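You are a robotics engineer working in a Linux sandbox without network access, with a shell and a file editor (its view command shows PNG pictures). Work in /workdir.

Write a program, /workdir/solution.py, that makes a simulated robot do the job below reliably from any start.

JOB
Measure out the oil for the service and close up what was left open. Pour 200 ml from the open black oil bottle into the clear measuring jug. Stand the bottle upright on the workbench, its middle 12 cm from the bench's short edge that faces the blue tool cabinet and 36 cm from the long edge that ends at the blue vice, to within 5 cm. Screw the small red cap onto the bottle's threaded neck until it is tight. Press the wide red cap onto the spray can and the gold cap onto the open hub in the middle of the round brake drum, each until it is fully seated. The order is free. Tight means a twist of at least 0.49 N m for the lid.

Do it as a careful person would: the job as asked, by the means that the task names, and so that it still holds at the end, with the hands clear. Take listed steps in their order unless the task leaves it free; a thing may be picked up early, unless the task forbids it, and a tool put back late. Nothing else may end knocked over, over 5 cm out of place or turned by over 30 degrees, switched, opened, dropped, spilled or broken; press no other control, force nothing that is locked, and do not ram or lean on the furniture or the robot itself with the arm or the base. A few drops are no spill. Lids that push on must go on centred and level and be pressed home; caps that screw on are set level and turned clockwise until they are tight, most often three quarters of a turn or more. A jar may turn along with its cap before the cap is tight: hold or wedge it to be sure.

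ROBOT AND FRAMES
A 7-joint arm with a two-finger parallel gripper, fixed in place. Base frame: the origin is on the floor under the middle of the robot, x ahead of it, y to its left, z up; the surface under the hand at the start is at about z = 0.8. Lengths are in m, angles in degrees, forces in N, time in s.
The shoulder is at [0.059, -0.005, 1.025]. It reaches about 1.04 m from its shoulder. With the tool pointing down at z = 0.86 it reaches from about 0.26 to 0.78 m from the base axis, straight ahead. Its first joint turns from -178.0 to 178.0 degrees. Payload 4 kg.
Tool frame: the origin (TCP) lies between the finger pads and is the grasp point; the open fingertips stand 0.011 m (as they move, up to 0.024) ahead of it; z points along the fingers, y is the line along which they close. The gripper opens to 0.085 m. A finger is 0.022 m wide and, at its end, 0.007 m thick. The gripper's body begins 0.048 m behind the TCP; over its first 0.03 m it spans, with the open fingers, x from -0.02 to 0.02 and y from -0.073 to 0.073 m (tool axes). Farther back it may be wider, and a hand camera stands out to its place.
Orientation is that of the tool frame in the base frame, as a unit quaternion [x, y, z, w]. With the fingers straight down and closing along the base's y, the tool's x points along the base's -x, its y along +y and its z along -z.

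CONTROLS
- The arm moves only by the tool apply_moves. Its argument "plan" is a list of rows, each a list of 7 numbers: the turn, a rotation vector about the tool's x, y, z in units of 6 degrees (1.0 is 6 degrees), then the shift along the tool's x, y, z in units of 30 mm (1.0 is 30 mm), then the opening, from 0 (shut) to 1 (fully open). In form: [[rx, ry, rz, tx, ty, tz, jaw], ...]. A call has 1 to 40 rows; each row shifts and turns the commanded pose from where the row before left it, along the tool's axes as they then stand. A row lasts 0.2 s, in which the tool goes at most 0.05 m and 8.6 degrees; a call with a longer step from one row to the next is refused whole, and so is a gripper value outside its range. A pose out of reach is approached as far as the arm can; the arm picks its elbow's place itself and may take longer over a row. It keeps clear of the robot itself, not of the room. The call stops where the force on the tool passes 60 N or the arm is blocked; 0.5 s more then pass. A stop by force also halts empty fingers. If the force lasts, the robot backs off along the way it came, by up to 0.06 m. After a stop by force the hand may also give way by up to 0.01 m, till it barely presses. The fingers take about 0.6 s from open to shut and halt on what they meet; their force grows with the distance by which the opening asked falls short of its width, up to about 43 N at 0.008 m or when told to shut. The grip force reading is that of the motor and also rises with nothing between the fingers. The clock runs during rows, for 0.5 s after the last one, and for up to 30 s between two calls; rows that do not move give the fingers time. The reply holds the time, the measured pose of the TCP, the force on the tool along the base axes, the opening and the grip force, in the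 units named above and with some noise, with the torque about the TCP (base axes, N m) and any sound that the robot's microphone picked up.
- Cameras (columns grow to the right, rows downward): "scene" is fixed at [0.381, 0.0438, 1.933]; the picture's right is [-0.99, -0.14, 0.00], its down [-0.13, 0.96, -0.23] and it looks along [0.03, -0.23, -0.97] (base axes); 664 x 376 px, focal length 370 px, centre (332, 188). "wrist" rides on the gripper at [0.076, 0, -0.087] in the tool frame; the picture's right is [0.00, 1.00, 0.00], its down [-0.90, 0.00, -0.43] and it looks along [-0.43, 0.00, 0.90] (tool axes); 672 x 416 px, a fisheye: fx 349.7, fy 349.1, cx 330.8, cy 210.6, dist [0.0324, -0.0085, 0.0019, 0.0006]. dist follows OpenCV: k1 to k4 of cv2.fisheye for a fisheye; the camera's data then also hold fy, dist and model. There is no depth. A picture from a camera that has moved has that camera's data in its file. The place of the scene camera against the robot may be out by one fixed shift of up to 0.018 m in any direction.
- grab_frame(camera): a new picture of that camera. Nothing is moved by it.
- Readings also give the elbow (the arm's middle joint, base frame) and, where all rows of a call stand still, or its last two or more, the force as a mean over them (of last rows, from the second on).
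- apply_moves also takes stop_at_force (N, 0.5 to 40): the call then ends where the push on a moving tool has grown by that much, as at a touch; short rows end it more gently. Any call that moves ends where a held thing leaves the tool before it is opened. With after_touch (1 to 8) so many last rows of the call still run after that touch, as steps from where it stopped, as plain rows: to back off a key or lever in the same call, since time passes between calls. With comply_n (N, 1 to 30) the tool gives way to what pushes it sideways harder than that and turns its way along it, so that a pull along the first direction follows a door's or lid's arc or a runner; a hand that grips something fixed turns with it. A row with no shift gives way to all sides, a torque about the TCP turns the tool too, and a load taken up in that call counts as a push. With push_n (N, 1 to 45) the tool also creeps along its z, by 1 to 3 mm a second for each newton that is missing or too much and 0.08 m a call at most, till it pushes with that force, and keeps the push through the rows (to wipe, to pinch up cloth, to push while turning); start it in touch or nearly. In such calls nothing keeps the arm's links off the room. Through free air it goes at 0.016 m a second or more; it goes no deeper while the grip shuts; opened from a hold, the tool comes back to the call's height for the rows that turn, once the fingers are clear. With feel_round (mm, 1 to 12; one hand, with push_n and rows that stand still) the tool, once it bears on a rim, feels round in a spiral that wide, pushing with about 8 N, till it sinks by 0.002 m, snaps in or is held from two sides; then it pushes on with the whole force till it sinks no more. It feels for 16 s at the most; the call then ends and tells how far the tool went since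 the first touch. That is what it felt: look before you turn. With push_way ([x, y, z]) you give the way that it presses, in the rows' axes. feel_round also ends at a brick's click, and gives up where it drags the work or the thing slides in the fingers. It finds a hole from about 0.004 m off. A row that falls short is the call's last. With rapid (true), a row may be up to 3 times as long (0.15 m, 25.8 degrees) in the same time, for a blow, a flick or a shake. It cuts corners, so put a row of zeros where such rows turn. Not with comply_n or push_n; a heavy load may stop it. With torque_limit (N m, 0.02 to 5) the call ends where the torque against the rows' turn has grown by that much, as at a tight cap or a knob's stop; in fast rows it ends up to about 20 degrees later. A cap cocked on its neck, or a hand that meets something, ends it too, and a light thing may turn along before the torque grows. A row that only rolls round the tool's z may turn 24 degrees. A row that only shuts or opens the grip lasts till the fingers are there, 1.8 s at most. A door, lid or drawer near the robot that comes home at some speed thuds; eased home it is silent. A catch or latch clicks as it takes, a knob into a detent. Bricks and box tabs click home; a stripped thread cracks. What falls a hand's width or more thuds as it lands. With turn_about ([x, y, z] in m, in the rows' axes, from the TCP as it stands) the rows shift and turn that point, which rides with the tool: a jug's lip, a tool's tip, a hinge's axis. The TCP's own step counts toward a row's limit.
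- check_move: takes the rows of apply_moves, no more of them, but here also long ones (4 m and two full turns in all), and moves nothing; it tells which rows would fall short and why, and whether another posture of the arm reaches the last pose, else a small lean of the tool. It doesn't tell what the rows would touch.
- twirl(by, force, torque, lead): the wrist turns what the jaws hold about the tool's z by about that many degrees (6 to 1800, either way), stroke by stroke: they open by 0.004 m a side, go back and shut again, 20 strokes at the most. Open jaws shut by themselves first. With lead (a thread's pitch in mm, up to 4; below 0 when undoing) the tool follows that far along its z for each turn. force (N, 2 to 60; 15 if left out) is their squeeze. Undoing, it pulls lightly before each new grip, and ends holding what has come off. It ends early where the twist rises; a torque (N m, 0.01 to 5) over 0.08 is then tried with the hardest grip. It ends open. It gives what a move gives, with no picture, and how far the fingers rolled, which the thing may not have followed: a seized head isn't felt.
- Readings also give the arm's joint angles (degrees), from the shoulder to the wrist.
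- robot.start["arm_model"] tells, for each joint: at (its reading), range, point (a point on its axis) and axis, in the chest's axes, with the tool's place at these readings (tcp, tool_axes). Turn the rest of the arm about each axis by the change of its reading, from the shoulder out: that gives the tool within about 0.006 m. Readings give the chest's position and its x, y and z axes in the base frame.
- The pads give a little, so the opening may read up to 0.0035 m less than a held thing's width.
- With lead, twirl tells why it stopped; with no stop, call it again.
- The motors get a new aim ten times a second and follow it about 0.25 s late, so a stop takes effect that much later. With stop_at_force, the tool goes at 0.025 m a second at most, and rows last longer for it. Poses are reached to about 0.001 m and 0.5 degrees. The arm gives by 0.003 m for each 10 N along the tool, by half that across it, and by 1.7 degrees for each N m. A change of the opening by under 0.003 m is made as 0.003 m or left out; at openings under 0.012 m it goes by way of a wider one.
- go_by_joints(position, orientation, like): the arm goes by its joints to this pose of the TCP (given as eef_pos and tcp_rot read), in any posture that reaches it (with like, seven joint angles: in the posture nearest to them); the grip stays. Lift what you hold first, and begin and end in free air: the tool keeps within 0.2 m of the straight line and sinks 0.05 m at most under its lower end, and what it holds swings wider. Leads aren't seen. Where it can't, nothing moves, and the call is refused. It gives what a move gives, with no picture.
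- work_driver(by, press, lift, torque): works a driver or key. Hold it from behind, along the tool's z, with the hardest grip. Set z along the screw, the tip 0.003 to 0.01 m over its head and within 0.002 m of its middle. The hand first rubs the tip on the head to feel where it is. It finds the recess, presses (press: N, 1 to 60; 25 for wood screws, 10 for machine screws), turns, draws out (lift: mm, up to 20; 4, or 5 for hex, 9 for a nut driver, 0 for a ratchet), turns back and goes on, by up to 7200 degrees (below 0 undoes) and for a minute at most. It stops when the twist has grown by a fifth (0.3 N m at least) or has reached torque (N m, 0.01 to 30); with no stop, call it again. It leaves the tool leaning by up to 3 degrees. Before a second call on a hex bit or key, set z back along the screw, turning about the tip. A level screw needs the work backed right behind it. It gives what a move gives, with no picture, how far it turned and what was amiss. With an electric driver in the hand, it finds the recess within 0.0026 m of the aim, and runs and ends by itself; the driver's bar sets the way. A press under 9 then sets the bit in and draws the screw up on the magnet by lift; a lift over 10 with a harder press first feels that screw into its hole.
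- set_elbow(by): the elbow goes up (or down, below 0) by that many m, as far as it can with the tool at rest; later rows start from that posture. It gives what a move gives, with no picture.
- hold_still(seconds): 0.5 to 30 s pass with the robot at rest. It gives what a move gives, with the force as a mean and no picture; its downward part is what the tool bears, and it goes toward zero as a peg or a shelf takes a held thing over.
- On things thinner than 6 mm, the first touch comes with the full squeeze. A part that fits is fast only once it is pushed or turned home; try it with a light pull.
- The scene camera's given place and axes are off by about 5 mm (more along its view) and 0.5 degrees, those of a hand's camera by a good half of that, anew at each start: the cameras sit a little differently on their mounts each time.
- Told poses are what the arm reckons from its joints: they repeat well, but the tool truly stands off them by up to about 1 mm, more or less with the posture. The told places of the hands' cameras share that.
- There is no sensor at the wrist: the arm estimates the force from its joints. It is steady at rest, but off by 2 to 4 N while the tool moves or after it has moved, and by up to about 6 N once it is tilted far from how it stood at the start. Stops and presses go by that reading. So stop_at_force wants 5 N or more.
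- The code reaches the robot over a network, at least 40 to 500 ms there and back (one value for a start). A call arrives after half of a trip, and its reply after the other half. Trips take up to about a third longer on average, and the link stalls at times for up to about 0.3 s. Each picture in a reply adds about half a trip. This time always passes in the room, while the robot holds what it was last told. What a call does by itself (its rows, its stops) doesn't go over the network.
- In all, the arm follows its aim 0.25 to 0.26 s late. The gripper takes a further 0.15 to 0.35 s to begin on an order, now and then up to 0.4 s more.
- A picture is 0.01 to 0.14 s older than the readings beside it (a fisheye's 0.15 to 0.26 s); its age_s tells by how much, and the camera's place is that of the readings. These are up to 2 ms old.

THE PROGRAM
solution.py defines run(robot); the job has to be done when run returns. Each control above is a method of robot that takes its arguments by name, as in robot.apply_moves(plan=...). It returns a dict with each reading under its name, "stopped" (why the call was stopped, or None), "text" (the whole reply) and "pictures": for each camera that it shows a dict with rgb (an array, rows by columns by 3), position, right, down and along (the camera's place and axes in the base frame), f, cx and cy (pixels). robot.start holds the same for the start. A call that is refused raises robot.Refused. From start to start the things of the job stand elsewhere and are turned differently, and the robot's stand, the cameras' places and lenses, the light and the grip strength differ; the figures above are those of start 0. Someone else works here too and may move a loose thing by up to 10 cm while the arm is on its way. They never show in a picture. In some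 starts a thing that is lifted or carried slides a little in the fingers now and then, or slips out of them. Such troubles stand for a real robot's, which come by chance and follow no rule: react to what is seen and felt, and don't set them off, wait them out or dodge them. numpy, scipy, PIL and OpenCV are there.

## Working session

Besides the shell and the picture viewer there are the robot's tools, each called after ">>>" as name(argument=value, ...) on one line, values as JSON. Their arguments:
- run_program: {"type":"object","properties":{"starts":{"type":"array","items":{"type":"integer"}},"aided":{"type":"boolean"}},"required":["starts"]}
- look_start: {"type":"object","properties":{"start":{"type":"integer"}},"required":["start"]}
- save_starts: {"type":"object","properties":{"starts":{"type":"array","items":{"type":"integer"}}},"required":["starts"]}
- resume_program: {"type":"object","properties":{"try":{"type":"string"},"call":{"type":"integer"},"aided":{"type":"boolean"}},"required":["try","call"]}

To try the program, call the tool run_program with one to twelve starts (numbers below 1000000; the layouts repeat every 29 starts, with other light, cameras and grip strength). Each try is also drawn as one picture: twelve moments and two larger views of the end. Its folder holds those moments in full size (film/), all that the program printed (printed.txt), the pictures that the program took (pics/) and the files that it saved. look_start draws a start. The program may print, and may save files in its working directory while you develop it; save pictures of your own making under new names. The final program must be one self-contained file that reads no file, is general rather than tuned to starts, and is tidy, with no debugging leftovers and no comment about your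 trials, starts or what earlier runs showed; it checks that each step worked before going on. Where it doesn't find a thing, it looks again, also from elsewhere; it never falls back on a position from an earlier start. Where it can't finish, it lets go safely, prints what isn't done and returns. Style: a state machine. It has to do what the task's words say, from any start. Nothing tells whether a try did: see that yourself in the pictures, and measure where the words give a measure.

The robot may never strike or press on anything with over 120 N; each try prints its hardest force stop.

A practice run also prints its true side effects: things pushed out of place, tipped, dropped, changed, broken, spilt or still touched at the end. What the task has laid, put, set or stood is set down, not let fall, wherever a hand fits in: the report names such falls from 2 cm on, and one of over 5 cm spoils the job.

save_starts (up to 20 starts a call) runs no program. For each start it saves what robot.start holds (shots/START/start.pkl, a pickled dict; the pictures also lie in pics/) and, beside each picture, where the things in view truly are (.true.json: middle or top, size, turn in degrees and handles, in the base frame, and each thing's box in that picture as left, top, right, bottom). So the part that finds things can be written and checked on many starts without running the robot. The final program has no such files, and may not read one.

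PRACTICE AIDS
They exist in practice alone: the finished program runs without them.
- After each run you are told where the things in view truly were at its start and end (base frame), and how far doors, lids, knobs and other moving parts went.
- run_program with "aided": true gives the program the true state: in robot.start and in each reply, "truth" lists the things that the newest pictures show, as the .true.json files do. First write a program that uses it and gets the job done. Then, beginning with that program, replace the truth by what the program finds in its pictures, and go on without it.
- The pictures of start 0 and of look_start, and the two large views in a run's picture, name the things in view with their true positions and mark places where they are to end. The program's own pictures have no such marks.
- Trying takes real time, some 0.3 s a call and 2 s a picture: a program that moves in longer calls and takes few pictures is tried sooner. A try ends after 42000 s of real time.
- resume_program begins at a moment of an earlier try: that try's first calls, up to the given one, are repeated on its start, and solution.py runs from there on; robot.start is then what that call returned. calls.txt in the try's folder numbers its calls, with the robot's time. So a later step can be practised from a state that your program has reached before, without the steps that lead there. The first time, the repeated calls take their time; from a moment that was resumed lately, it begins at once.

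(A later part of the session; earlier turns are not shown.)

```bash
cd /workdir; sed -n 1,340p dev/p6_job.py
```

```text
# --------------------------------------------------------------------------------------------------------- oil

OIL_WANTED, OIL_NEWTONS_PER_ML, STEEPEST = 200, 0.00853, 102
# The millilitres that the bottle keeps at each tilt, with a broad side down.
TILTS = (0, 45, 60, 65, 70, 73, 76, 78, 80, 82, 94, STEEPEST)
KEPT = (949, 940, 913, 890, 852, 817, 765, 717, 648, 564, 84, 0)


class Gauge:
    """Reckons how much oil has run out, by weighing many guesses of the bottle's fill and of the flow."""

    def __init__(self):
        guesses = np.meshgrid(np.arange(220.0, 940, 3), np.geomspace(6, 20, 9), (0.85, 0.93, 1, 1.08, 1.16))
        self.left, self.briskness, self.scale = (guess.ravel() for guess in guesses)
        self.out, self.misfit = np.zeros((2, len(self.left)))
        self.time, self.rest = 0.0, []

    def excess(self, tilt):
        """What each guess has over the lip's level."""
        return np.maximum(0, self.scale * (self.left - np.interp(tilt, TILTS, KEPT)))

    def flow(self, tilt):
        return self.briskness * (self.excess(tilt) / 100) ** 1.5

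    def advance(self, tilt, time):
        """Lets the oil run at this tilt up to a time."""
        for _ in range(8):
            flowed = self.flow(tilt) * max(0, time - self.time) / 8
            self.out, self.left = self.out + flowed, self.left - flowed / self.scale
        self.time = max(time, self.time)

    def weigh(self, newtons):
        """Takes in a force reading. Only those of one rest can be compared, since any move shifts them."""
        self.rest.append(newtons / OIL_NEWTONS_PER_ML - self.out)

    def misfits(self):
        return self.misfit + (len(self.rest) * np.var(self.rest, 0) / 3.0 ** 2 if self.rest else 0)

    def end_rest(self):
        self.misfit, self.rest = self.misfits(), []

    def see(self, millilitres):
        """Takes in a reading of the jug's level."""
        self.misfit = np.minimum(0.6 * (self.misfit - self.misfit.min() + ((self.out - millilitres) / 5) ** 2), 1e3)
        self.out = np.full(len(self.out), float(millilitres))

    def weights(self):
        misfits = self.misfits()
        weights = np.exp((misfits.min() - misfits) / 2)
        return weights / weights.sum()

    def poured(self, tilt, ahead):
        """The millilitres that will be in the jug so many seconds ahead."""
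        return float(self.weights() @ (self.out + ahead * self.flow(tilt)))

    def tilt_for(self, excess):
        """The tilt at which this much, and hardly more, stands over the lip's level."""
        order = np.argsort(self.left)
        most = self.left[order][np.searchsorted(np.cumsum(self.weights()[order]), 0.85)]
        return float(np.interp(most - excess, KEPT[::-1], TILTS[::-1]))


# --------------------------------------------------------------------------------------------------------- job

# How a thing is held: its width as the jaws read it, the opening asked, the fingers' height over its foot.
Hold = namedtuple("Hold", "width ask low")
HOLDS = {"gold cap": Hold(0.0496, 0, 0.012), "wide cap": Hold(0.0625, 0.056, 0.012),
         "small cap": Hold(0.0393, 0, 0.003), "can": Hold(0.066, 0.06, 0.108), "bottle": Hold(0.033, 0, 0.199)}
SIDE_HOLD = Hold(0.0552, 0, 0.125)
# What a cap goes on, the height of that seat's top and of the cap's foot when it is on, and the push that sets it.
Cap = namedtuple("Cap", "seat rim home push")
CAPS = {"gold cap": Cap("drum", 0.068, 0.060, 24), "wide cap": Cap("can", 0.161, 0.130, 14),
        "small cap": Cap("bottle", 0.223, 0.205, 18)}
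# Each thing that is carried, as balls about its foot.
LOADS = {"gold cap": np.array([[0, 0, 0.015, 0.028]]), "wide cap": np.array([[0, 0, 0.022, 0.036]]),
         "small cap": np.array([[0, 0, 0.011, 0.021]]),
         "can": np.array([[0, 0, z, 0.033] for z in (0.02, 0.055, 0.09, 0.128)]),
         "bottle": np.array([[x, 0, z, 0.029] for x in (-0.032, 0, 0.032) for z in (0.02, 0.052, 0.084, 0.116, 0.148)]
                            + [[0, 0, 0.2, 0.022]])}
AROUND = range(-165, 181, 15)
OPEN = 0.085
TIGHT_TORQUE = 0.49
GOAL_FROM_CORNER = np.array([-0.12, -0.36, 0])
WEDGE_FROM_VICE = np.array([-0.092, -0.035, 0])
DUTIES = {"gold cap": "the gold cap is not pressed home on the hub",
          "wide cap": "the wide cap is not pressed home on the spray can",
          "oil": "the oil is not measured out",
          "bottle": "the bottle does not stand at its place",
          "small cap": "the small cap is not tight on the bottle"}
AFTER = {"bottle": "oil", "small cap": "bottle"}


def top_grip(name, azimuth, lean):
    """The tool's pose that holds a round thing from above, about the thing's foot."""
    hold, rot = HOLDS[name], leaning(azimuth, lean)
    edge = 0.011 * min(1, lean / 25)
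    height = hold.low + (0.011 - edge) * np.sin(np.radians(lean))
    return height * UP - rot @ [-edge, 0, fingertip(hold.width)], rot


def side_grip(end, pitch):
    """The tool's pose that holds the bottle by its broad faces, coming from one end."""
    return SIDE_HOLD.low * UP - 0.026 * heading(end), leaning(end, 90 - pitch)


def tip_grip(name, tilt, azimuth, lean, width):
    """The tool's pose, about the foot of a fallen cap, that takes it by its middle with the very fingertips."""
    half, rot = SHAPES[name].height / 2, turn([0, 1, 0], -tilt) @ leaning(azimuth, lean)
    return half * UP - (fingertip(width) + 0.011 - half) * rot[:, 2], rot


def tipped(jug, way, side, tilt):
    """The bottle's pose when it tips toward the azimuth way, one broad side down, its lip over the jug."""
    rot = turn(UP, way + 90 * side) @ turn([1, 0, 0], side * tilt)
    height = np.interp(tilt, (0, 30, 45, 60, 75, 100), (0.315, 0.285, 0.26, 0.235, 0.21, 0.195))
    lip = jug + height * UP - np.interp(tilt, (0, 30, 45), (0.11, 0.05, 0.02)) * heading(way)
    return lip - rot @ [0, -side * 0.0165, 0.21], rot


def standing(grip, foot, azimuth):
    """The tool's pose, facing the azimuth, at which a thing in this grip stands upright on a place."""
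    return chain((foot, turn(UP, azimuth - facing(grip[1]))), grip)


def as_load(name, pose):
    """A thing's balls in the tool frame, given its pose there."""
    return np.column_stack([LOADS[name][:, :3] @ pose[1].T + pose[0], LOADS[name][:, 3]])


def ways_to_take(name, pose, grips, back=0.0):
    """Paths down to each grip on a thing and up again, beginning where the fingers are well above it."""
    top, paths = max((part @ pose[1][2]).max() for part in SHAPES[name].parts) + pose[0][2], []
    for grip in grips:
        tool = chain(pose, grip)
        before, lift = backed(tool, back), top - tool[0][2] + 0.06
        paths.append([raised(before, lift), raised(before, lift / 2), before, tool, raised(tool, 0.05)])
    return paths


def ways_down(poses, grip):
    """Paths that bring a thing in this grip down to each pose, and take the empty hand away."""
    downs = [chain(pose, grip) for pose in poses]
    return [[raised(down, 0.12), raised(down, 0.06), down] + [raised(backed(down, 0.02), by) for by in (0, 0.08, 0.17)]
            for down in downs]


def ways_to_pour(jug, grip):
    """Paths that tip the bottle over the jug, and for each the way and side that tipped() takes."""
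    choices = [(way, side) for way in range(0, 360, 10) for side in (1, -1)]
    tilts = np.linspace(0, STEEPEST, 8)
    return [[chain(tipped(jug, *choice, tilt), grip) for tilt in tilts] for choice in choices], choices


class Job:
    """The state machine. Each state is a method that returns the next state; a Trouble leads to recover."""

    def __init__(self, robot):
        self.robot, self.room = robot, Room()
        self.arm = Arm(robot, self.room)
        self.eye = Eye(robot, self.arm, self.room)
        self.gauge = Gauge()
        self.todo, self.duty = list(DUTIES), "survey"
        self.seated = set()
        self.failures, self.moves = Counter(), Counter()

    def run(self):
        state = self.survey
        while state:
            try:
                state = state()
            except (Trouble, self.robot.Refused) as trouble:
                print("%s: %s" % (state.__name__, trouble))
                self.failures[self.duty] += 1
                state = self.recover if sum(self.failures.values()) < 30 else None
        for duty in self.todo:
            print("Not done:", DUTIES[duty])

    # States: the course of the job

    def survey(self):
        """Finds the things on the bench, looking again from other places for those that are missed."""
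        self.duty = "survey"
        covered = self.seated | {CAPS[name].seat for name in self.seated - {"small cap"}}
        names = [name for name in LOOSE if name not in covered]
        for swing in (0, 12, -12):
            names = self.eye.survey(names, swing + 4 * self.failures["survey"])
            if not names:
                break
        return self.choose

    def choose(self):
        ready = [duty for duty in self.todo if self.failures[duty] < 5 and AFTER.get(duty) not in self.todo]
        if not ready:
            return self.finish
        self.duty = min(ready, key=lambda duty: (duty not in self.seated, self.failures[duty]))
        if self.duty in self.seated:
            return self.wedge if self.duty == "small cap" else self.check_cap
        return self.take_cap if self.duty in CAPS else self.take_bottle

    def recover(self):
        """Frees the hand of whatever it still holds, and begins anew with a look at the bench."""
        arm, eye = self.arm, self.eye
        arm.wait()
        name = next(iter(eye.held), None)
        if name and arm.grips() and name not in self.seated:
            arm.withdraw(0.02)
            p, rot = chain(arm.pose, eye.held[name])
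            if p[2] < BENCH_Z + 0.08 and rot[2, 2] > 0.9 and eye.vacant(p[:2], name):
                self.set_down(name, standing(undo(eye.held[name]), at(p, 0), facing(arm.rot)))
            else:
                arm.rise(0.04)
                self.put_down(name, *self.spare_poses(name))
        elif name in CAPS and name not in self.seated:
            eye.upset.add(name)
        self.let_go()
        for _ in range(2):
            arm.rise(0.05)
        return self.survey if self.failures["survey"] < 3 else self.finish

    def finish(self):
        self.arm.rise(0.05)

    # States: the caps

    def take_cap(self):
        name, cap = self.duty, CAPS[self.duty]
        seat = self.eye.place_of(cap.seat)
        pose = self.eye.look_at(name)
        grips, costs = [], []
        for lean in (0,) if name == "small cap" else (0, 15, 25, 35, 45, 55):
            grip = top_grip(name, 0, lean)
            onward = self.arm.price(self.ways_onto(seat, grip), skip=(cap.seat, name), load=as_load(name, undo(grip)))
            grips += [top_grip(name, azimuth, lean) for azimuth in AROUND]
            costs += [onward + lean / 60] * len(AROUND)
        if tilt_of(pose) == 0 and self.price_of_taking(name, pose, grips, costs) < np.inf:
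            self.take(name, grips, costs, HOLDS[name])
            return self.set_cap
        if tilt_of(pose) == 0 and self.shift_can(name, grips, costs):
            return self.take_cap
        return self.fetch_cap

    def fetch_cap(self):
        """Brings a cap that has fallen over, or stands in an awkward place, to a free place and nearer to upright."""
        name, eye = self.duty, self.eye
        self.moves[name] += 1
        if self.moves[name] > 8:
            raise Trouble("the %s does not come to stand upright" % name)
        tilt, height = tilt_of(eye.things[name]), SHAPES[name].height
        ways = [(HOLDS[name], (0, 180), (0,) if tilt == 90 else AROUND)]
        if tilt == 90:
            ways.append((Hold(height, height - 0.008, 0), (90, -90), (0,)))
        poses, prices = self.spare_poses(name)
        for hold, azimuths, spins in ways:
            grips, costs, plain = [], [], []
            for azimuth in azimuths:
                for lean in (-45, -35, 0, 20, 35, 45, 55):
                    grip = tip_grip(name, tilt, azimuth, lean, hold.width)
                    onward = self.arm.price(ways_down(poses, grip), prices, skip=(name, "bench"))
                    grips += [chain((np.zeros(3), turn(UP, spin)), grip) for spin in spins]
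                    costs += [onward + abs(lean) / 100] * len(spins)
                    plain += [grip] * len(spins)
            if self.price_of_taking(name, eye.things[name], grips, costs) < np.inf:
                self.hold(name, undo(plain[self.take(name, grips, costs, hold)]))
                self.put_down(name, poses, prices)
                eye.upset.add(name)
                return self.take_cap
        raise Trouble("the hand can't get at the %s" % name)

    def set_cap(self):
        arm, eye, name, cap = self.arm, self.eye, self.duty, CAPS[self.duty]
        paths = self.ways_onto(eye.place_of(cap.seat), undo(eye.held[name]))
        path = paths[arm.reach(paths, skip=(cap.seat,))]
        view = self.watch_load(name)
        moved = eye.spot(cap.seat, view)
        if moved is None:
            raise Trouble("the %s is not where it was" % cap.seat)
        if moved > 0.015:
            return self.set_cap
        foot = at(eye.place_of(cap.seat), cap.home)
        home = standing(undo(eye.held[name]), foot, facing(path[2][1]))
        arm.trace([raised(home, cap.rim - cap.home + 0.03)])
        arm.trace([raised(home, cap.rim - cap.home + 0.008)], 0.02)
        arm.sounds = ""
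        arm.touch(raised(home, -0.003), 7)
        if arm.p[2] > home[0][2] + 0.0065:
            arm.press(10, 5, feel_round=6)
        self.check_hold(name, HOLDS[name])
        if arm.p[2] > home[0][2] + 0.0065:
            raise Trouble("the %s does not go onto its seat" % name)
        self.seated.add(name)
        if name == "small cap":
            return self.run_down
        eye.note(name, (foot, LEVEL))
        arm.press(cap.push, 10)
        self.let_go()
        arm.withdraw(0.08)
        return self.check_cap

    def check_cap(self):
        """A push-on cap is home when it shows on its seat and has been heard to snap."""
        self.seated.discard(self.duty)
        self.eye.look_at(self.duty)
        if self.eye.place_of(self.duty)[2] < BENCH_Z + 0.05:
            raise Trouble("the %s has come off its seat" % self.duty)
        self.seated.add(self.duty)
        if "snap" not in self.arm.sounds:
            return self.press_cap
        self.todo.remove(self.duty)
        return self.choose

    def press_cap(self):
        """Presses the cap home from above with the shut fingertips."""
        arm, name = self.arm, self.duty
        top = self.eye.place_of(name) + SHAPES[name].height * UP
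        choices = [(azimuth, lean) for azimuth in AROUND for lean in (0, 15, 25, 35, 45)]
        paths = []
        for azimuth, lean in choices:
            rot = leaning(azimuth, lean)
            tool = top - rot @ [-0.011 * min(1, lean / 10), 0, fingertip(0.01)], rot
            paths.append([raised(tool, 0.06), raised(tool, 0.006), raised(tool, -0.01)])
        path = paths[arm.reach(paths, [lean / 60 for _, lean in choices], skip=(name, CAPS[name].seat))]
        arm.grip(0)
        arm.trace([path[1]], 0.02)
        for force in (15, 25, 35, 45):
            if "snap" not in arm.sounds:
                arm.press(force, 12)
        arm.withdraw(0.06)
        arm.grip(OPEN)
        if "snap" not in arm.sounds:
            raise Trouble("the %s did not snap home" % name)
        return self.check_cap

    def run_down(self):
        """Turns the small cap down its thread, until the bottle goes round with it."""
        arm, eye = self.arm, self.eye
        for _ in range(4):
            before = eye.things["bottle"]
            arm.roll([10] * 29, push_n=CAPS["small cap"].push)
            view = eye.past_load(eye.snap())
            guesses = [(before[0], turn(UP, yaw)) for yaw in range(0, 180, 20)]
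```

```bash
cd /workdir; sed -n 340,680p dev/p6_job.py
```

```text
            guesses = [(before[0], turn(UP, yaw)) for yaw in range(0, 180, 20)]
            pose, quality = best_fit(SHAPES["bottle"], [view], guesses, level_spread(0.008, 12))
            if quality < SHAPES["bottle"].sure:
                raise Trouble("the bottle does not show under the hand")
            eye.note("bottle", pose)
            if abs(wrapped(azimuth_of(pose[1][:, 0]) - azimuth_of(before[1][:, 0]), 180)) > 8:
                self.let_go()
                arm.withdraw(0.05)
                return self.wedge
            arm.grip(0.06)
            arm.withdraw(0.0)
            arm.roll([-20] * 14 + [-10])
            arm.grip(0)
        raise Trouble("the small cap does not take the thread")

    def wedge(self):
        """Carries the bottle by its cap to the vice, whose back keeps it from turning, and tightens the cap there."""
        arm, eye = self.arm, self.eye
        start, vice = eye.look_at("bottle"), eye.things["vice"]
        back = (start[0] if apart(start[0], self.goal()) < 0.025 else self.goal()), start[1]
        grips = [raised(top_grip("small cap", end, 0), CAPS["small cap"].home) for end in (0, 180)]
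        paths, costs, choices = [], [], []
        for grip in grips:
            for yaw in (90, -90):
                for lift, aside in ((0.022, 0.02), (0.022, 0.035), (0.022, 0.005), (0.05, 0.02), (0.1, 0.02)):
                    end = chain(vice, (WEDGE_FROM_VICE, turn(UP, yaw)))
                    near = end[0] + vice[1] @ [-aside, 0, 0], end[1]
                    far = near[0] + vice[1] @ [0, -0.07, 0], end[1]
                    way = [start, *line(start, far, count=5), *line(far, near, count=2), *line(near, far, count=2),
                           *line(far, back, count=5)]
                    way = [chain(raised(pose, lift), grip) for pose in way]
                    paths.append([raised(way[0], 0.03), *way[:8], rolled(way[7], 50), *way[7:]])
                    costs.append(20 * lift)
                    choices.append((grip, chain(end, grip)))
        index = arm.reach(paths, costs, skip=("bottle", "bench"), load=as_load("bottle", undo(grips[0])),
                          laden=set(range(1, 18)) - {9}, wanted=0.015, least=0.002)
        path, (grip, snug) = paths[index], choices[index]
        if arm.touch(chain(start, grip), 10):
            raise Trouble("the hand met something on its way to the small cap")
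        arm.grip(0)
        self.hold("bottle", undo(grip))
        self.check_hold("small cap", HOLDS["small cap"])
        arm.trace(path[1:9], 0.015, 5)
        tight = self.tighten(snug, -vice[1][:, 0])
        arm.trace(path[10:], 0.012, 4)
        self.set_down("bottle", chain(back, grip))
        arm.withdraw(0.08)
        if not tight:
            raise Trouble("the small cap did not come tight")
        return self.check_bottle

    def check_bottle(self):
        if apart(self.eye.look_at("bottle")[0], self.goal()) > 0.038:
            raise Trouble("the bottle is not at its place")
        self.todo.remove("small cap")
        return self.choose

    # States: the oil

    def take_bottle(self):
        jug = self.eye.place_of("jug")
        bottle = self.eye.look_at("bottle")
        poses, prices = self.goal_poses()
        grips, costs = [], []
        for pitch in (12, 20, 28, 36):
            grip = side_grip(0, pitch)
            load = as_load("bottle", undo(grip))
            onward = self.arm.price(ways_down(poses, grip), prices, skip=("bottle", "bench"), load=load, laden=range(3))
            if "oil" in self.todo:
                onward += self.arm.price(ways_to_pour(jug, grip)[0], skip=("bottle",), load=load, wanted=0.02)
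            grips += [grip, side_grip(180, pitch)]
            costs += [onward + abs(pitch - 22) / 40] * 2
        if self.price_of_taking("bottle", bottle, grips, costs, 0.02) == np.inf and self.moves["bottle"] < 3:
            poses = [(bottle[0] + share * (self.goal() - bottle[0]), bottle[1] @ turn(UP, yaw))
                     for share in (0.4, 1) for yaw in range(-90, 91, 30)]
            self.shift("bottle", poses, [self.price_of_taking("bottle", pose, grips, costs, 0.02) for pose in poses])
            return self.take_bottle
        self.take("bottle", grips, costs, SIDE_HOLD, 0.02)
        return self.measure if "oil" in self.todo else self.stand_bottle

    def measure(self):
        """With the bottle upright in the hand, finds the jug and reads how much oil is in it."""
        arm, eye = self.arm, self.eye
        grip, jug = undo(eye.held["bottle"]), eye.place_of("jug")
        paths, costs = [], []
        for azimuth in AROUND:
            for height in (0.05, 0.11, 0.17):
                for column in (125, 537):
                    p, rot = standing(grip, at(jug, height), azimuth)
                    paths.append([eye.sighting(jug + 0.04 * UP, rot, (column, 215), p[2])])
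                    costs.append(10 * height + 5 * eye.blocked(paths[-1][0], jug + 0.02 * UP, ("jug",)))
        arm.reach(paths, costs, grip[1][2], least=0.02, wanted=0.05)
        view = self.watch_load("bottle")
        moved = eye.spot("jug", view)
        if moved is None:
            raise Trouble("the jug is not where it was")
        if moved > 0.03:
            return self.measure
        oil = read_oil(view, eye.place_of("jug"))
        if oil is None:
            raise Trouble("the oil's level can't be made out")
        self.gauge.see(oil)
        if oil > OIL_WANTED - 7:
            print("The jug holds %.0f ml." % oil)
            self.todo.remove("oil")
            self.duty = "bottle"
            return self.stand_bottle
        hold = undo(eye.held["bottle"])[0]
        return self.stand_bottle if abs(hold[0]) > 0.036 or hold[2] > SIDE_HOLD.low + 0.016 else self.pour

    def pour(self):
        """Tips the bottle step by step, and meters the oil by how the load lightens while the arm is at rest."""
        arm, gauge, jug = self.arm, self.gauge, self.eye.place_of("jug")
        grip = undo(self.eye.held["bottle"])
        paths, choices = ways_to_pour(jug, grip)
        way, side = choices[arm.reach(paths, upright=grip[1][2], wanted=0.02)]
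        self.watch_load("bottle")
        grip, tilt = undo(self.eye.held["bottle"]), 0.0

        def tip(start, end):
            tilts = np.linspace(start, end, int(np.ceil(abs(end - start) / 5)) + 1)[1:]
            arm.trace([chain(tipped(jug, way, side, tilt), grip) for tilt in tilts], 0.045, 8)

        def present():
            return float(np.degrees(np.arccos(np.clip(arm.rot[2] @ grip[1][2], -1, 1))))

        before = gauge.poured(0, 0)
        target, steps = OIL_WANTED - 0.05 * (OIL_WANTED - before), 0
        try:
            while (missing := target - gauge.poured(present(), 1.4)) > 0 and len(gauge.rest) < 25 and steps < 20:
                wanted = gauge.tilt_for(min(150, missing + 45))
                if steps == 0 or (len(gauge.rest) >= 3 and wanted > present() + 0.7):
                    gauge.end_rest()
                    was = present()
                    tip(tilt, wanted + (tilt - was) * (steps > 0))
                    gauge.advance(was, arm.reply["time"] - 0.5)
                    tilt, steps = wanted + (tilt - was) * (steps > 0), steps + 1
                weight = arm.wait(0.7)[2]
                gauge.advance(present(), arm.reply["time"] - 0.35)
                gauge.weigh(weight)
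        finally:
            gauge.end_rest()
            gauge.advance(present(), arm.reply["time"] + 0.7)
            if arm.grips():
                tip(present(), 0)
        if missing > 0 and gauge.poured(0, 0) < before + 3:
            raise Trouble("no more oil comes")
        return self.measure

    def stand_bottle(self):
        self.put_down("bottle", *self.goal_poses())
        if "oil" not in self.todo:
            self.todo.remove("bottle")
        return self.choose

    # Places and ways

    def goal(self):
        return self.eye.corner[0] + self.eye.corner[1] @ GOAL_FROM_CORNER

    def goal_poses(self):
        """Poses of the bottle at and close around its goal, with their costs."""
        choices = [(offset, yaw) for offset in [np.zeros(3), *circle(0.022, 6)] for yaw in AROUND[::2]]
        return ([(self.goal() + offset, self.eye.corner[1] @ turn(UP, yaw)) for offset, yaw in choices],
                [40 * np.linalg.norm(offset) for offset, _ in choices])

    def spare_poses(self, name):
        """Poses at free places, with their costs. Failing better, a cap may lie there with its top to the robot."""
        choices = [(place, tilt, yaw) for place in self.eye.free_places() for yaw in AROUND[1::2]
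                   for tilt in ((0, 90) if name in CAPS else (0,))]
        return ([resting(name, place, tilt, azimuth_of(-place) + yaw) for place, tilt, yaw in choices],
                [tilt / 90 * (5 + abs(yaw) / 60) for _, tilt, yaw in choices])

    def ways_onto(self, seat, grip):
        """Paths that bring the cap onto its seat, each beginning where the seat is in view."""
        cap, paths = CAPS[self.duty], []
        for azimuth in AROUND:
            home = standing(grip, at(seat, cap.home), azimuth_of(seat) + azimuth)
            over = raised(home, cap.rim - cap.home + 0.03)
            look = self.eye.sighting(at(seat, cap.rim), home[1], (331, 130), over[0][2] + 0.04)
            turns = [rolled(home, by) for by in range(50, 301, 50)] if self.duty == "small cap" else []
            paths.append([look, over, home] + turns)
        return paths

    def price_of_taking(self, name, pose, grips, costs, back=0.0):
        return self.arm.price(ways_to_take(name, pose, grips, back), costs, skip=(name, "bench"))

    # Steps that the states share

    def take(self, name, grips, costs, hold, back=0.0, lift=0.05):
        """Grips a thing in the best of several ways (the tool's poses about its foot), lifts it and tells which."""
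        arm, eye = self.arm, self.eye
        tilt = tilt_of(eye.things[name])
        for _ in range(4):
            index = arm.reach(ways_to_take(name, eye.things[name], grips, back), costs, skip=(name, "bench"))
            view = eye.snap()
            moved = eye.spot(name, view)
            if moved is None:
                eye.look_at(name)
            elif not eye.follow_others(name, view) and moved < 0.008:
                break
        else:
            raise Trouble("the %s does not stay in place" % name)
        if tilt_of(eye.things[name]) != tilt:
            raise Trouble("the %s has turned over" % name)
        over, _, before, tool, _ = ways_to_take(name, eye.things[name], [grips[index]], back)[0]
        arm.trace([over])
        if arm.touch(before, 10) or (back and arm.touch(tool, 10)):
            eye.upset |= {name} & set(CAPS)
            raise Trouble("the hand met something on its way to the %s" % name)
        arm.grip(hold.ask)
        p, rot = chain(undo(arm.pose), eye.things[name])
        self.hold(name, (p - (p + rot @ (grips[index][0][2] * UP))[1] * LEVEL[1], rot))
        self.check_hold(name, hold)
        arm.trace([raised(arm.pose, lift)], 0.015)
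        self.check_hold(name, hold)
        return index

    def shift_can(self, name, grips, costs):
        """Sets the spray can a little aside, if that makes room for the hand at a cap. Tells whether it did."""
        eye = self.eye
        if self.moves["can"] or "wide cap" in self.seated or apart(eye.place_of("can"), eye.place_of(name)) > 0.2:
            return False
        can = eye.look_at("can")
        poses, prices = [(can[0] + offset, LEVEL) for offset in circle(0.04, 12)], []
        for pose in poses:
            eye.note("can", pose)
            prices.append(self.price_of_taking(name, eye.things[name], grips, costs))
        eye.note("can", can)
        if min(prices) < np.inf:
            self.shift("can", poses, prices)
        return min(prices) < np.inf

    def shift(self, name, poses, costs):
        """Takes a thing from above, carries it low over the bench and stands it at the best of several poses."""
        arm, start = self.arm, self.eye.things[name]
        if min(costs) == np.inf:
            raise Trouble("there is no better place for the %s" % name)
        leans = (25, 35, 50) if name == "can" else (0, 20, 35)
        grips = [top_grip(name, azimuth, lean) for lean in leans for azimuth in AROUND]
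        self.take(name, grips, np.repeat(leans, len(AROUND)) / 100, HOLDS[name], lift=0.018)
        grip, paths, prices = undo(self.eye.held[name]), [], []
        now = chain(raised(arm.pose, -0.018), self.eye.held[name])
        if apart(now[0], start[0]) > 0.01:
            raise Trouble("the %s was moved" % name)
        for pose, cost in zip(poses, costs):
            for lift in (0.018, 0.05, 0.1, 0.18):
                way = [raised(step, lift) for step in (now, *line(now, pose, count=6))] + [pose, raised(pose, 0.07)]
                paths.append([chain(step, grip) for step in way])
                prices.append(cost + 15 * lift + 3 * apart(now[0], pose[0]) + angle_between(now[1], pose[1]) / 300)
        options = arm.options(paths, prices, ("bench",), here=True, wanted=0.02, least=0.004)
        if not options:
            raise Trouble("no way found to set the %s aside" % name)
        *way, down, clear = paths[options[0][1]]
        self.moves[name] += 1
        arm.trace(way, 0.015, 5)
        self.set_down(name, down)
        arm.trace([clear], 0.02)

    def check_hold(self, name, hold):
        if not self.arm.grips() or abs(self.arm.width - hold.width) > 0.005:
            raise Trouble("the fingers don't hold the %s" % name)

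    def hold(self, name, pose):
        self.eye.forget(name)
        self.eye.held = {name: pose}
        self.arm.load = as_load(name, pose)

    def let_go(self):
        self.arm.grip(OPEN)
        self.eye.held, self.arm.load = {}, NO_BALLS

    def watch_load(self, name):
        """Looks whether the load has slid in the fingers. Gives the view, with the load masked out."""
        view = self.eye.snap()
        if not self.arm.grips():
            raise Trouble("the %s has left the fingers" % name)
        self.hold(name, self.eye.refit_load(name, view))
        return self.eye.past_load(view)

    def put_down(self, name, poses, costs):
        """Carries the load to the best of several poses, sets it down there and takes the hand away."""
        arm, eye = self.arm, self.eye
        for _ in range(3):
            before = eye.held[name]
            index = arm.reach(ways_down(poses, undo(before)), costs, None if name in CAPS else before[1][:, 2],
                              skip=("bench",), laden=range(3))
            if name in CAPS:
                break
            if not eye.follow_others(name, self.watch_load(name)) and angle_between(before[1], eye.held[name][1]) < 3:
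                break
        path = ways_down([poses[index]], undo(eye.held[name]))[0]
        self.set_down(name, path[2])
        arm.trace([backed(arm.pose, 0.02), path[-1]], 0.02)

    def set_down(self, name, down):
        """Lowers the load until the bench bears it, and lets go."""
        arm = self.arm
        arm.trace([raised(down, 0.018)], 0.02)
        if not arm.touch(raised(down, -0.015), 7):
            raise Trouble("the %s does not come to stand" % name)
        p, rot = pose = chain(arm.pose, self.eye.held[name])
        yaw = azimuth_of(rot[:, 1]) - 90
        self.eye.note(name, resting(name, p + rot[:, 2] * SHAPES[name].height / 2, tilt_of(pose), yaw))
        self.let_go()

    def twists(self, count, by, **options):
        """Turns the tool clockwise in steps and gives the torques against that. Each step's reading errs anew."""
        readings = []
        for _ in range(count):
            self.arm.roll([by / 2] * 2, **options)
            readings.append(self.arm.reply["torque"][2])
        return readings

    def tighten(self, snug, away):
        """Bears down on the wedged bottle and turns its cap. Tells whether the twist was enough."""
        arm, free = self.arm, self.arm.pose
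        slack = []
        for _ in range(3):
            arm.roll([-3, -3])
            slack += self.twists(3, 2)
        arm.trace([raised((snug[0] + 0.006 * away, snug[1]), 0.008), raised(snug, 0.004)], 0.004)
        push = float(np.clip(0.55 * arm.reply["grasp_force"], 14, 22))
        arm.press(push, 8)
        readings, twist = [], 0.0
        while len(readings) < 24 and twist < TIGHT_TORQUE + 0.17:
            readings += self.twists(1, 2, push_n=push)
            twist = max(twist, np.sum(readings[-5:]) / 5 - np.mean(slack))
        arm.withdraw(0.012)
        arm.trace([(free[0], arm.rot)], 0.006)
        return twist > TIGHT_TORQUE + 0.05


def run(robot):
    Job(robot).run()
```

```bash
cd /workdir/dev; cat lib.py x_truth.py; cat t20.py t21.py sv.py mont.py
```

```text
import glob,pickle,json,sys,time
def loadlib(g,extra=()):
    src=''.join(open(f).read() for f in sorted(glob.glob('/workdir/dev/p[0-9]_*.py'))+list(extra))
    open('/tmp/lib_all.py','w').write(src)
    exec(compile(src,'/tmp/lib_all.py','exec'),g)
class Still:
    class Refused(Exception): pass
    def __init__(s,i): s.start=pickle.load(open(f'/workdir/shots/{i}/start.pkl','rb'))
import numpy as np
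from scipy.spatial.transform import Rotation as _R
class Dry(Still):
    """kinematics-only stand-in"""
    def __init__(s,i,K):
        super().__init__(i); s.kin=K(s.start); s.q=np.radians(s.start['joint angles']); s.w=0.085; s.t=0; s.log=[]; s.sync()
    def sync(s):
        p,R=s.kin.forward(s.q)[:2]; s.p,s.R=p[0],R[0]
    def rep(s,stopped=None):
        s.log.append(s.q.copy())
        return {'time':s.t,'eef_pos':s.p.tolist(),'tcp_rot':_R.from_matrix(s.R).as_quat().tolist(),'joint angles':np.degrees(s.q).tolist(),'gripper_width':s.w,'grasp_force':0,'stopped':stopped,'text':'','force':[0,0,0],'mean force':[0,0,0],'torque':[0,0,0],'pictures':{}}
    def go_by_joints(s,position,orientation,like): s.q=np.radians(like); s.sync(); s.t+=3; return s.rep()
    def hold_still(s,seconds): s.t+=seconds; return s.rep()
    def grab_frame(s,camera): r=s.rep(); r['pictures']=s.start['pictures']; return r
    def _go(s,plan):
        q,p,R=s.q,s.p,s.R
        for r in plan:
            p=p+R@np.array(r[3:6])*0.03; R=R@_R.from_rotvec(np.array(r[:3])*6,degrees=True).as_matrix()
            q2,ok=s.kin.inverse(p,R,q,10)
            if not ok[0]: return q,False
            q=q2[0]
        return q,True
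    def check_move(s,plan): return {'text':'every row is in reach' if s._go(plan)[1] else 'would fall short'}
    def apply_moves(s,plan,**k):
        s.q,ok=s._go(plan); s.sync(); s.w=plan[-1][6]*0.085; s.t+=0.2*len(plan)+0.5; return s.rep()

import json, os, pickle, time
def layout(i=None):
    if i is None: i=int(os.getcwd().split('start')[-1].split('_')[0].split('/')[0])
    L=json.load(open('/workdir/dev/layouts.json'))[str(i%29)]
    if 'bench' in L: o=np.array(L['bench']['top'][:2]); yaw=L['bench']['yaw']
    else:
        yaw=L['small']['yaw']; o=np.array(L['small']['centre'][:2])-(turn(UP,yaw)@[0.12,0.32,0])[:2]
    B=lambda x,y:o+(turn(UP,yaw)@[x,y,0])[:2]
    T={k:np.array(L[n]['centre'][:2]) if n in L else B(*c) for k,n,c in (('small','small',(.12,.32)),('gold','grease cap',(.02,.44)),('wide','wide',(-.18,.17)),('head','head',(.06,.21)),('can','can',0),('drum','drum',0),('bottle','bottle',0),('jugbox','jug',0))}
    T.update(goal=B(.2,.18),vice=B(.31,.43),corner=B(.32,.54),yaw=yaw,bottle_yaw=L['bottle']['yaw'],drum_yaw=L['drum']['yaw'],jug_yaw=L['jug']['yaw'],B=B)
    T['jug']=T['jugbox']-0.013*heading(T['jug_yaw'])[:2]
    return T
def true_room(T):
    room=Room(); u=heading(T['bottle_yaw'])[:2]*0.03
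    room.put('bottle',(T['bottle']-u,T['bottle']+u,0.03,0.223))
    for n,r,h in (('jug',0.09,0.145),('can',0.033,0.161),('drum',0.094,0.068),('head',0.07,0.076),('vice',0.12,0.15),('small',0.02,0.022),('gold',0.028,0.03),('wide',0.033,0.046)):
        room.put(n,(T[n],T[n],r,h))
    return room
def snap(robot,arm,tag,show=()):
    arm.wait(0.5); r=robot.grab_frame(camera='wrist')
    pickle.dump({'tag':tag,'pic':r['pictures']['wrist'],'p':arm.p,'R':arm.rot,'truth':r.get('truth'),'w':arm.width},open(tag+'.pkl','wb'))
    for t in r.get('truth') or []:
        if any(s in t['name'] for s in show): print('   ',tag,t['name'],t.get('centre'),t.get('size'),'yaw',t.get('yaw'),'tilt',t.get('tilt'),t.get('foot_top_z'))
    return r
def tell(arm,tag):
    r=arm.reply; extra=[l for l in r['text'].split('\n') if l.split(':')[0].strip() not in ('time','eef_pos','tcp_rot','force','torque','gripper_width','grasp_force','joint angles','elbow','chest position','chest axes','mean force')]
    print(tag,'t%.1f'%r['time'],r['eef_pos'],'F',r.get('mean force',r['force']),'T',r['torque'],'w',r['gripper_width'],r['grasp_force'],r['stopped'],' | '.join(extra)[:400])
from sv import *
def load(run,n):
    d=pickle.load(open(f'/workdir/runs/{run}/v{n:02d}.pkl','rb')); v=View(d['pic'],d['w'],d['mount']); v.balance(d['tint']); return d,v
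if __name__=='__main__':
    ims=[]
    for run,n in (('028_start33',9),('028_start2',9),('028_start8',12),('028_start2',12),('028_start8',21),('028_start8',18)):
        d,v=load(run,n); (name,pose),=d['held'].items(); W=chain((d['p'],d['R']),pose)
        pts,nm,ct,sn=SHAPES[name].outline(v,W); uv=v.pixel(pts@W[1].T+W[0]); im=bgr(v.rgb)
        for u,s in zip(uv,sn): cv2.circle(im,tuple(np.int32(u)),1,(0,255,0) if s else (255,0,255),-1)
        ims.append(im)
    cv2.imwrite('v.png',np.vstack([np.hstack(ims[i:i+2]) for i in (0,2,4)]))
from t20 import *
def held_views():
    for f in sorted(glob.glob('/workdir/runs/0[2-9][0-9]_*/v*.pkl')):
        d=pickle.load(open(f,'rb'))
        if d.get('held') and d.get('truth') and list(d['held'])[0] in d['truth']:
            v=View(d['pic'],d['w'],d['mount']); v.balance(d['tint']); yield f[14:-4],d,v
MID={'bottle':.1115,'small cap':.011,'wide cap':.023,'gold cap':.015,'can':.081}
RIMS={'gold cap':[ring(0.0187,0.03)],'wide cap':[ring(0.030,0.0445)],'small cap':[ring(0.019,0.0205)],'bottle':[]}
def refit(name,v,d,pose,rims=True,prior=0.03):
    tool=d['p'],d['R']; sh=SHAPES[name]; parts=sh.parts; rr=RIMS[name] if rims else []
    if name=='wide cap':
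        y=pose[1][1]; k=(d['w']-0.002)/0.0634-1; sq=lambda P:P+k*np.outer(P@y,y); parts=[sq(P) for P in parts]; rr=[sq(P) for P in rr]
    sh=Shape(sh.sure,sh.height,parts,rr,colour=sh.colour)
    v.free=np.ones_like(v.free)
    before=chain(tool,pose)
    spread=np.array([0.009,0.001,0.009,0.5,7,0])*(1.7 if name=='bottle' else 1)
    p,q=fit(sh,[v],before,spread,5,d['R']); p,q=fit(sh,[v],p,spread/3,5,d['R']); p,q=fit(sh,[v],p,spread/6,5,d['R'])
    q0=fit(sh,[v],before,spread/8,3,d['R'])[1]
    return p,q,q0
if __name__=='__main__':
  rng=np.random.default_rng(1)
  for f,d,v in held_views():
    (name,pose),=d['held'].items(); t=d['truth'][name]
    for rims in (False,True):
        out=[]
        for k in range(1 if name=='bottle' else 3):
            a=rng.uniform(0,6.28); sh=0.007*(k>0)*np.array([np.cos(a),0,np.sin(a)]); R=turn([0,1,0],(k>0)*rng.uniform(-5,5))
            P,q,q0=refit(name,v,d,(R@pose[0]+sh,R@pose[1]),rims)
            e=1e3*(P[0]+P[1][:,2]*MID[name]-t['centre']); out.append('lat %.1f z %4.1f tilt %4.1f q %.2f/%.2f'%(np.hypot(*e[:2]),e[2],np.degrees(np.arccos(min(1,P[1][2,2]))),q,q0))
        print(f,name[:5],t['tilt'],int(rims),' | '.join(out))
        if name=='bottle': break
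from lib import *
from mont import mont
import os
loadlib(globals(),['x_truth.py'])
def survey(run):
    i=int(run.split('start')[1]); D=pickle.load(open(f'/workdir/runs/{run}/data.pkl','rb'))
    vs=[View(d['pic']) for d in D]
    m=find_mount(vs); return i,vs,m
def bgr(a): return np.ascontiguousarray(np.clip(a,0,255).astype(np.uint8)[...,::-1])
RUNS=['008_start0']+['010_start%d'%k for k in (1,2,6,8,15,17,21,23)]+['024_start%d'%k for k in (119,123,127,132,134,141,142,144)]
_old=survey
def survey(run):
    f=f'/tmp/mount_{run}.npy'; i=int(run.split('start')[1]); D=pickle.load(open(f'/workdir/runs/{run}/data.pkl','rb'))
    vs=[View(d['pic']) for d in D]
    if not os.path.exists(f): np.save(f,find_mount(vs))
    m=np.load(f); [v.correct(m) for v in vs]; t=bench_tint(vs); [v.balance(t) for v in vs]
    return i,vs,m
def over(v,shape,pose,size=330,k=None,c=None):
    pts,nm,ct,sn=shape.outline(v,pose); pts=pts[sn]; uv=v.pixel(pts@pose[1].T+pose[0])
    if c is None:
        al=v.pixel(np.concatenate(shape.parts+shape.rims)@pose[1].T+pose[0]); c=(al.min(0)+al.max(0))/2; k=size/(np.ptp(al,axis=0).max()*1.25)
    A=np.array([[k,0,size/2-k*c[0]],[0,k,size/2-k*c[1]]])
    im=cv2.warpAffine(bgr(v.rgb),A,(size,size),flags=cv2.INTER_CUBIC)
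    for u in uv: cv2.circle(im,tuple(np.int32(np.round((A@[*u,1])*16))),14,(0,255,0),-1,cv2.LINE_AA,4)
    return im
def close(run,names,mount=None):
    D=[pickle.load(open(f'/workdir/runs/{run}/{n}.pkl','rb')) for n in names]
    return [View(d['pic'],d.get('w',0.085),np.zeros(6) if mount is None else mount) for d in D]
import cv2, numpy as np, sys
def mont(files, cols, out, scale=1.0, labels=None):
    ims=[]
    for i,f in enumerate(files):
        im=cv2.imread(f) if isinstance(f,str) else f.copy()
        if scale!=1: im=cv2.resize(im,None,fx=scale,fy=scale,interpolation=cv2.INTER_AREA if scale<1 else cv2.INTER_CUBIC)
        if labels: cv2.putText(im,str(labels[i]),(4,18),0,0.6,(0,255,255),2)
        ims.append(im)
    h=max(i.shape[0] for i in ims); w=max(i.shape[1] for i in ims)
    rows=(len(ims)+cols-1)//cols
    M=np.zeros((rows*h,cols*w,3),np.uint8)
    for i,im in enumerate(ims):
        M[(i//cols)*h:(i//cols)*h+im.shape[0],(i%cols)*w:(i%cols)*w+im.shape[1]]=im
    cv2.imwrite(out,M)
if __name__=='__main__':
    for k in range(0,30,10):
        r=range(k,k+10) 
    for k,r in enumerate([range(0,12),range(12,24),range(24,36)]):
        mont([f'shots/{i}/pics/000_scene.png' for i in r],3,f'dev/m_scene{k}.png',labels=list(r))
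        mont([f'shots/{i}/pics/000_wrist.png' for i in r],3,f'dev/m_wrist{k}.png',labels=list(r))
```

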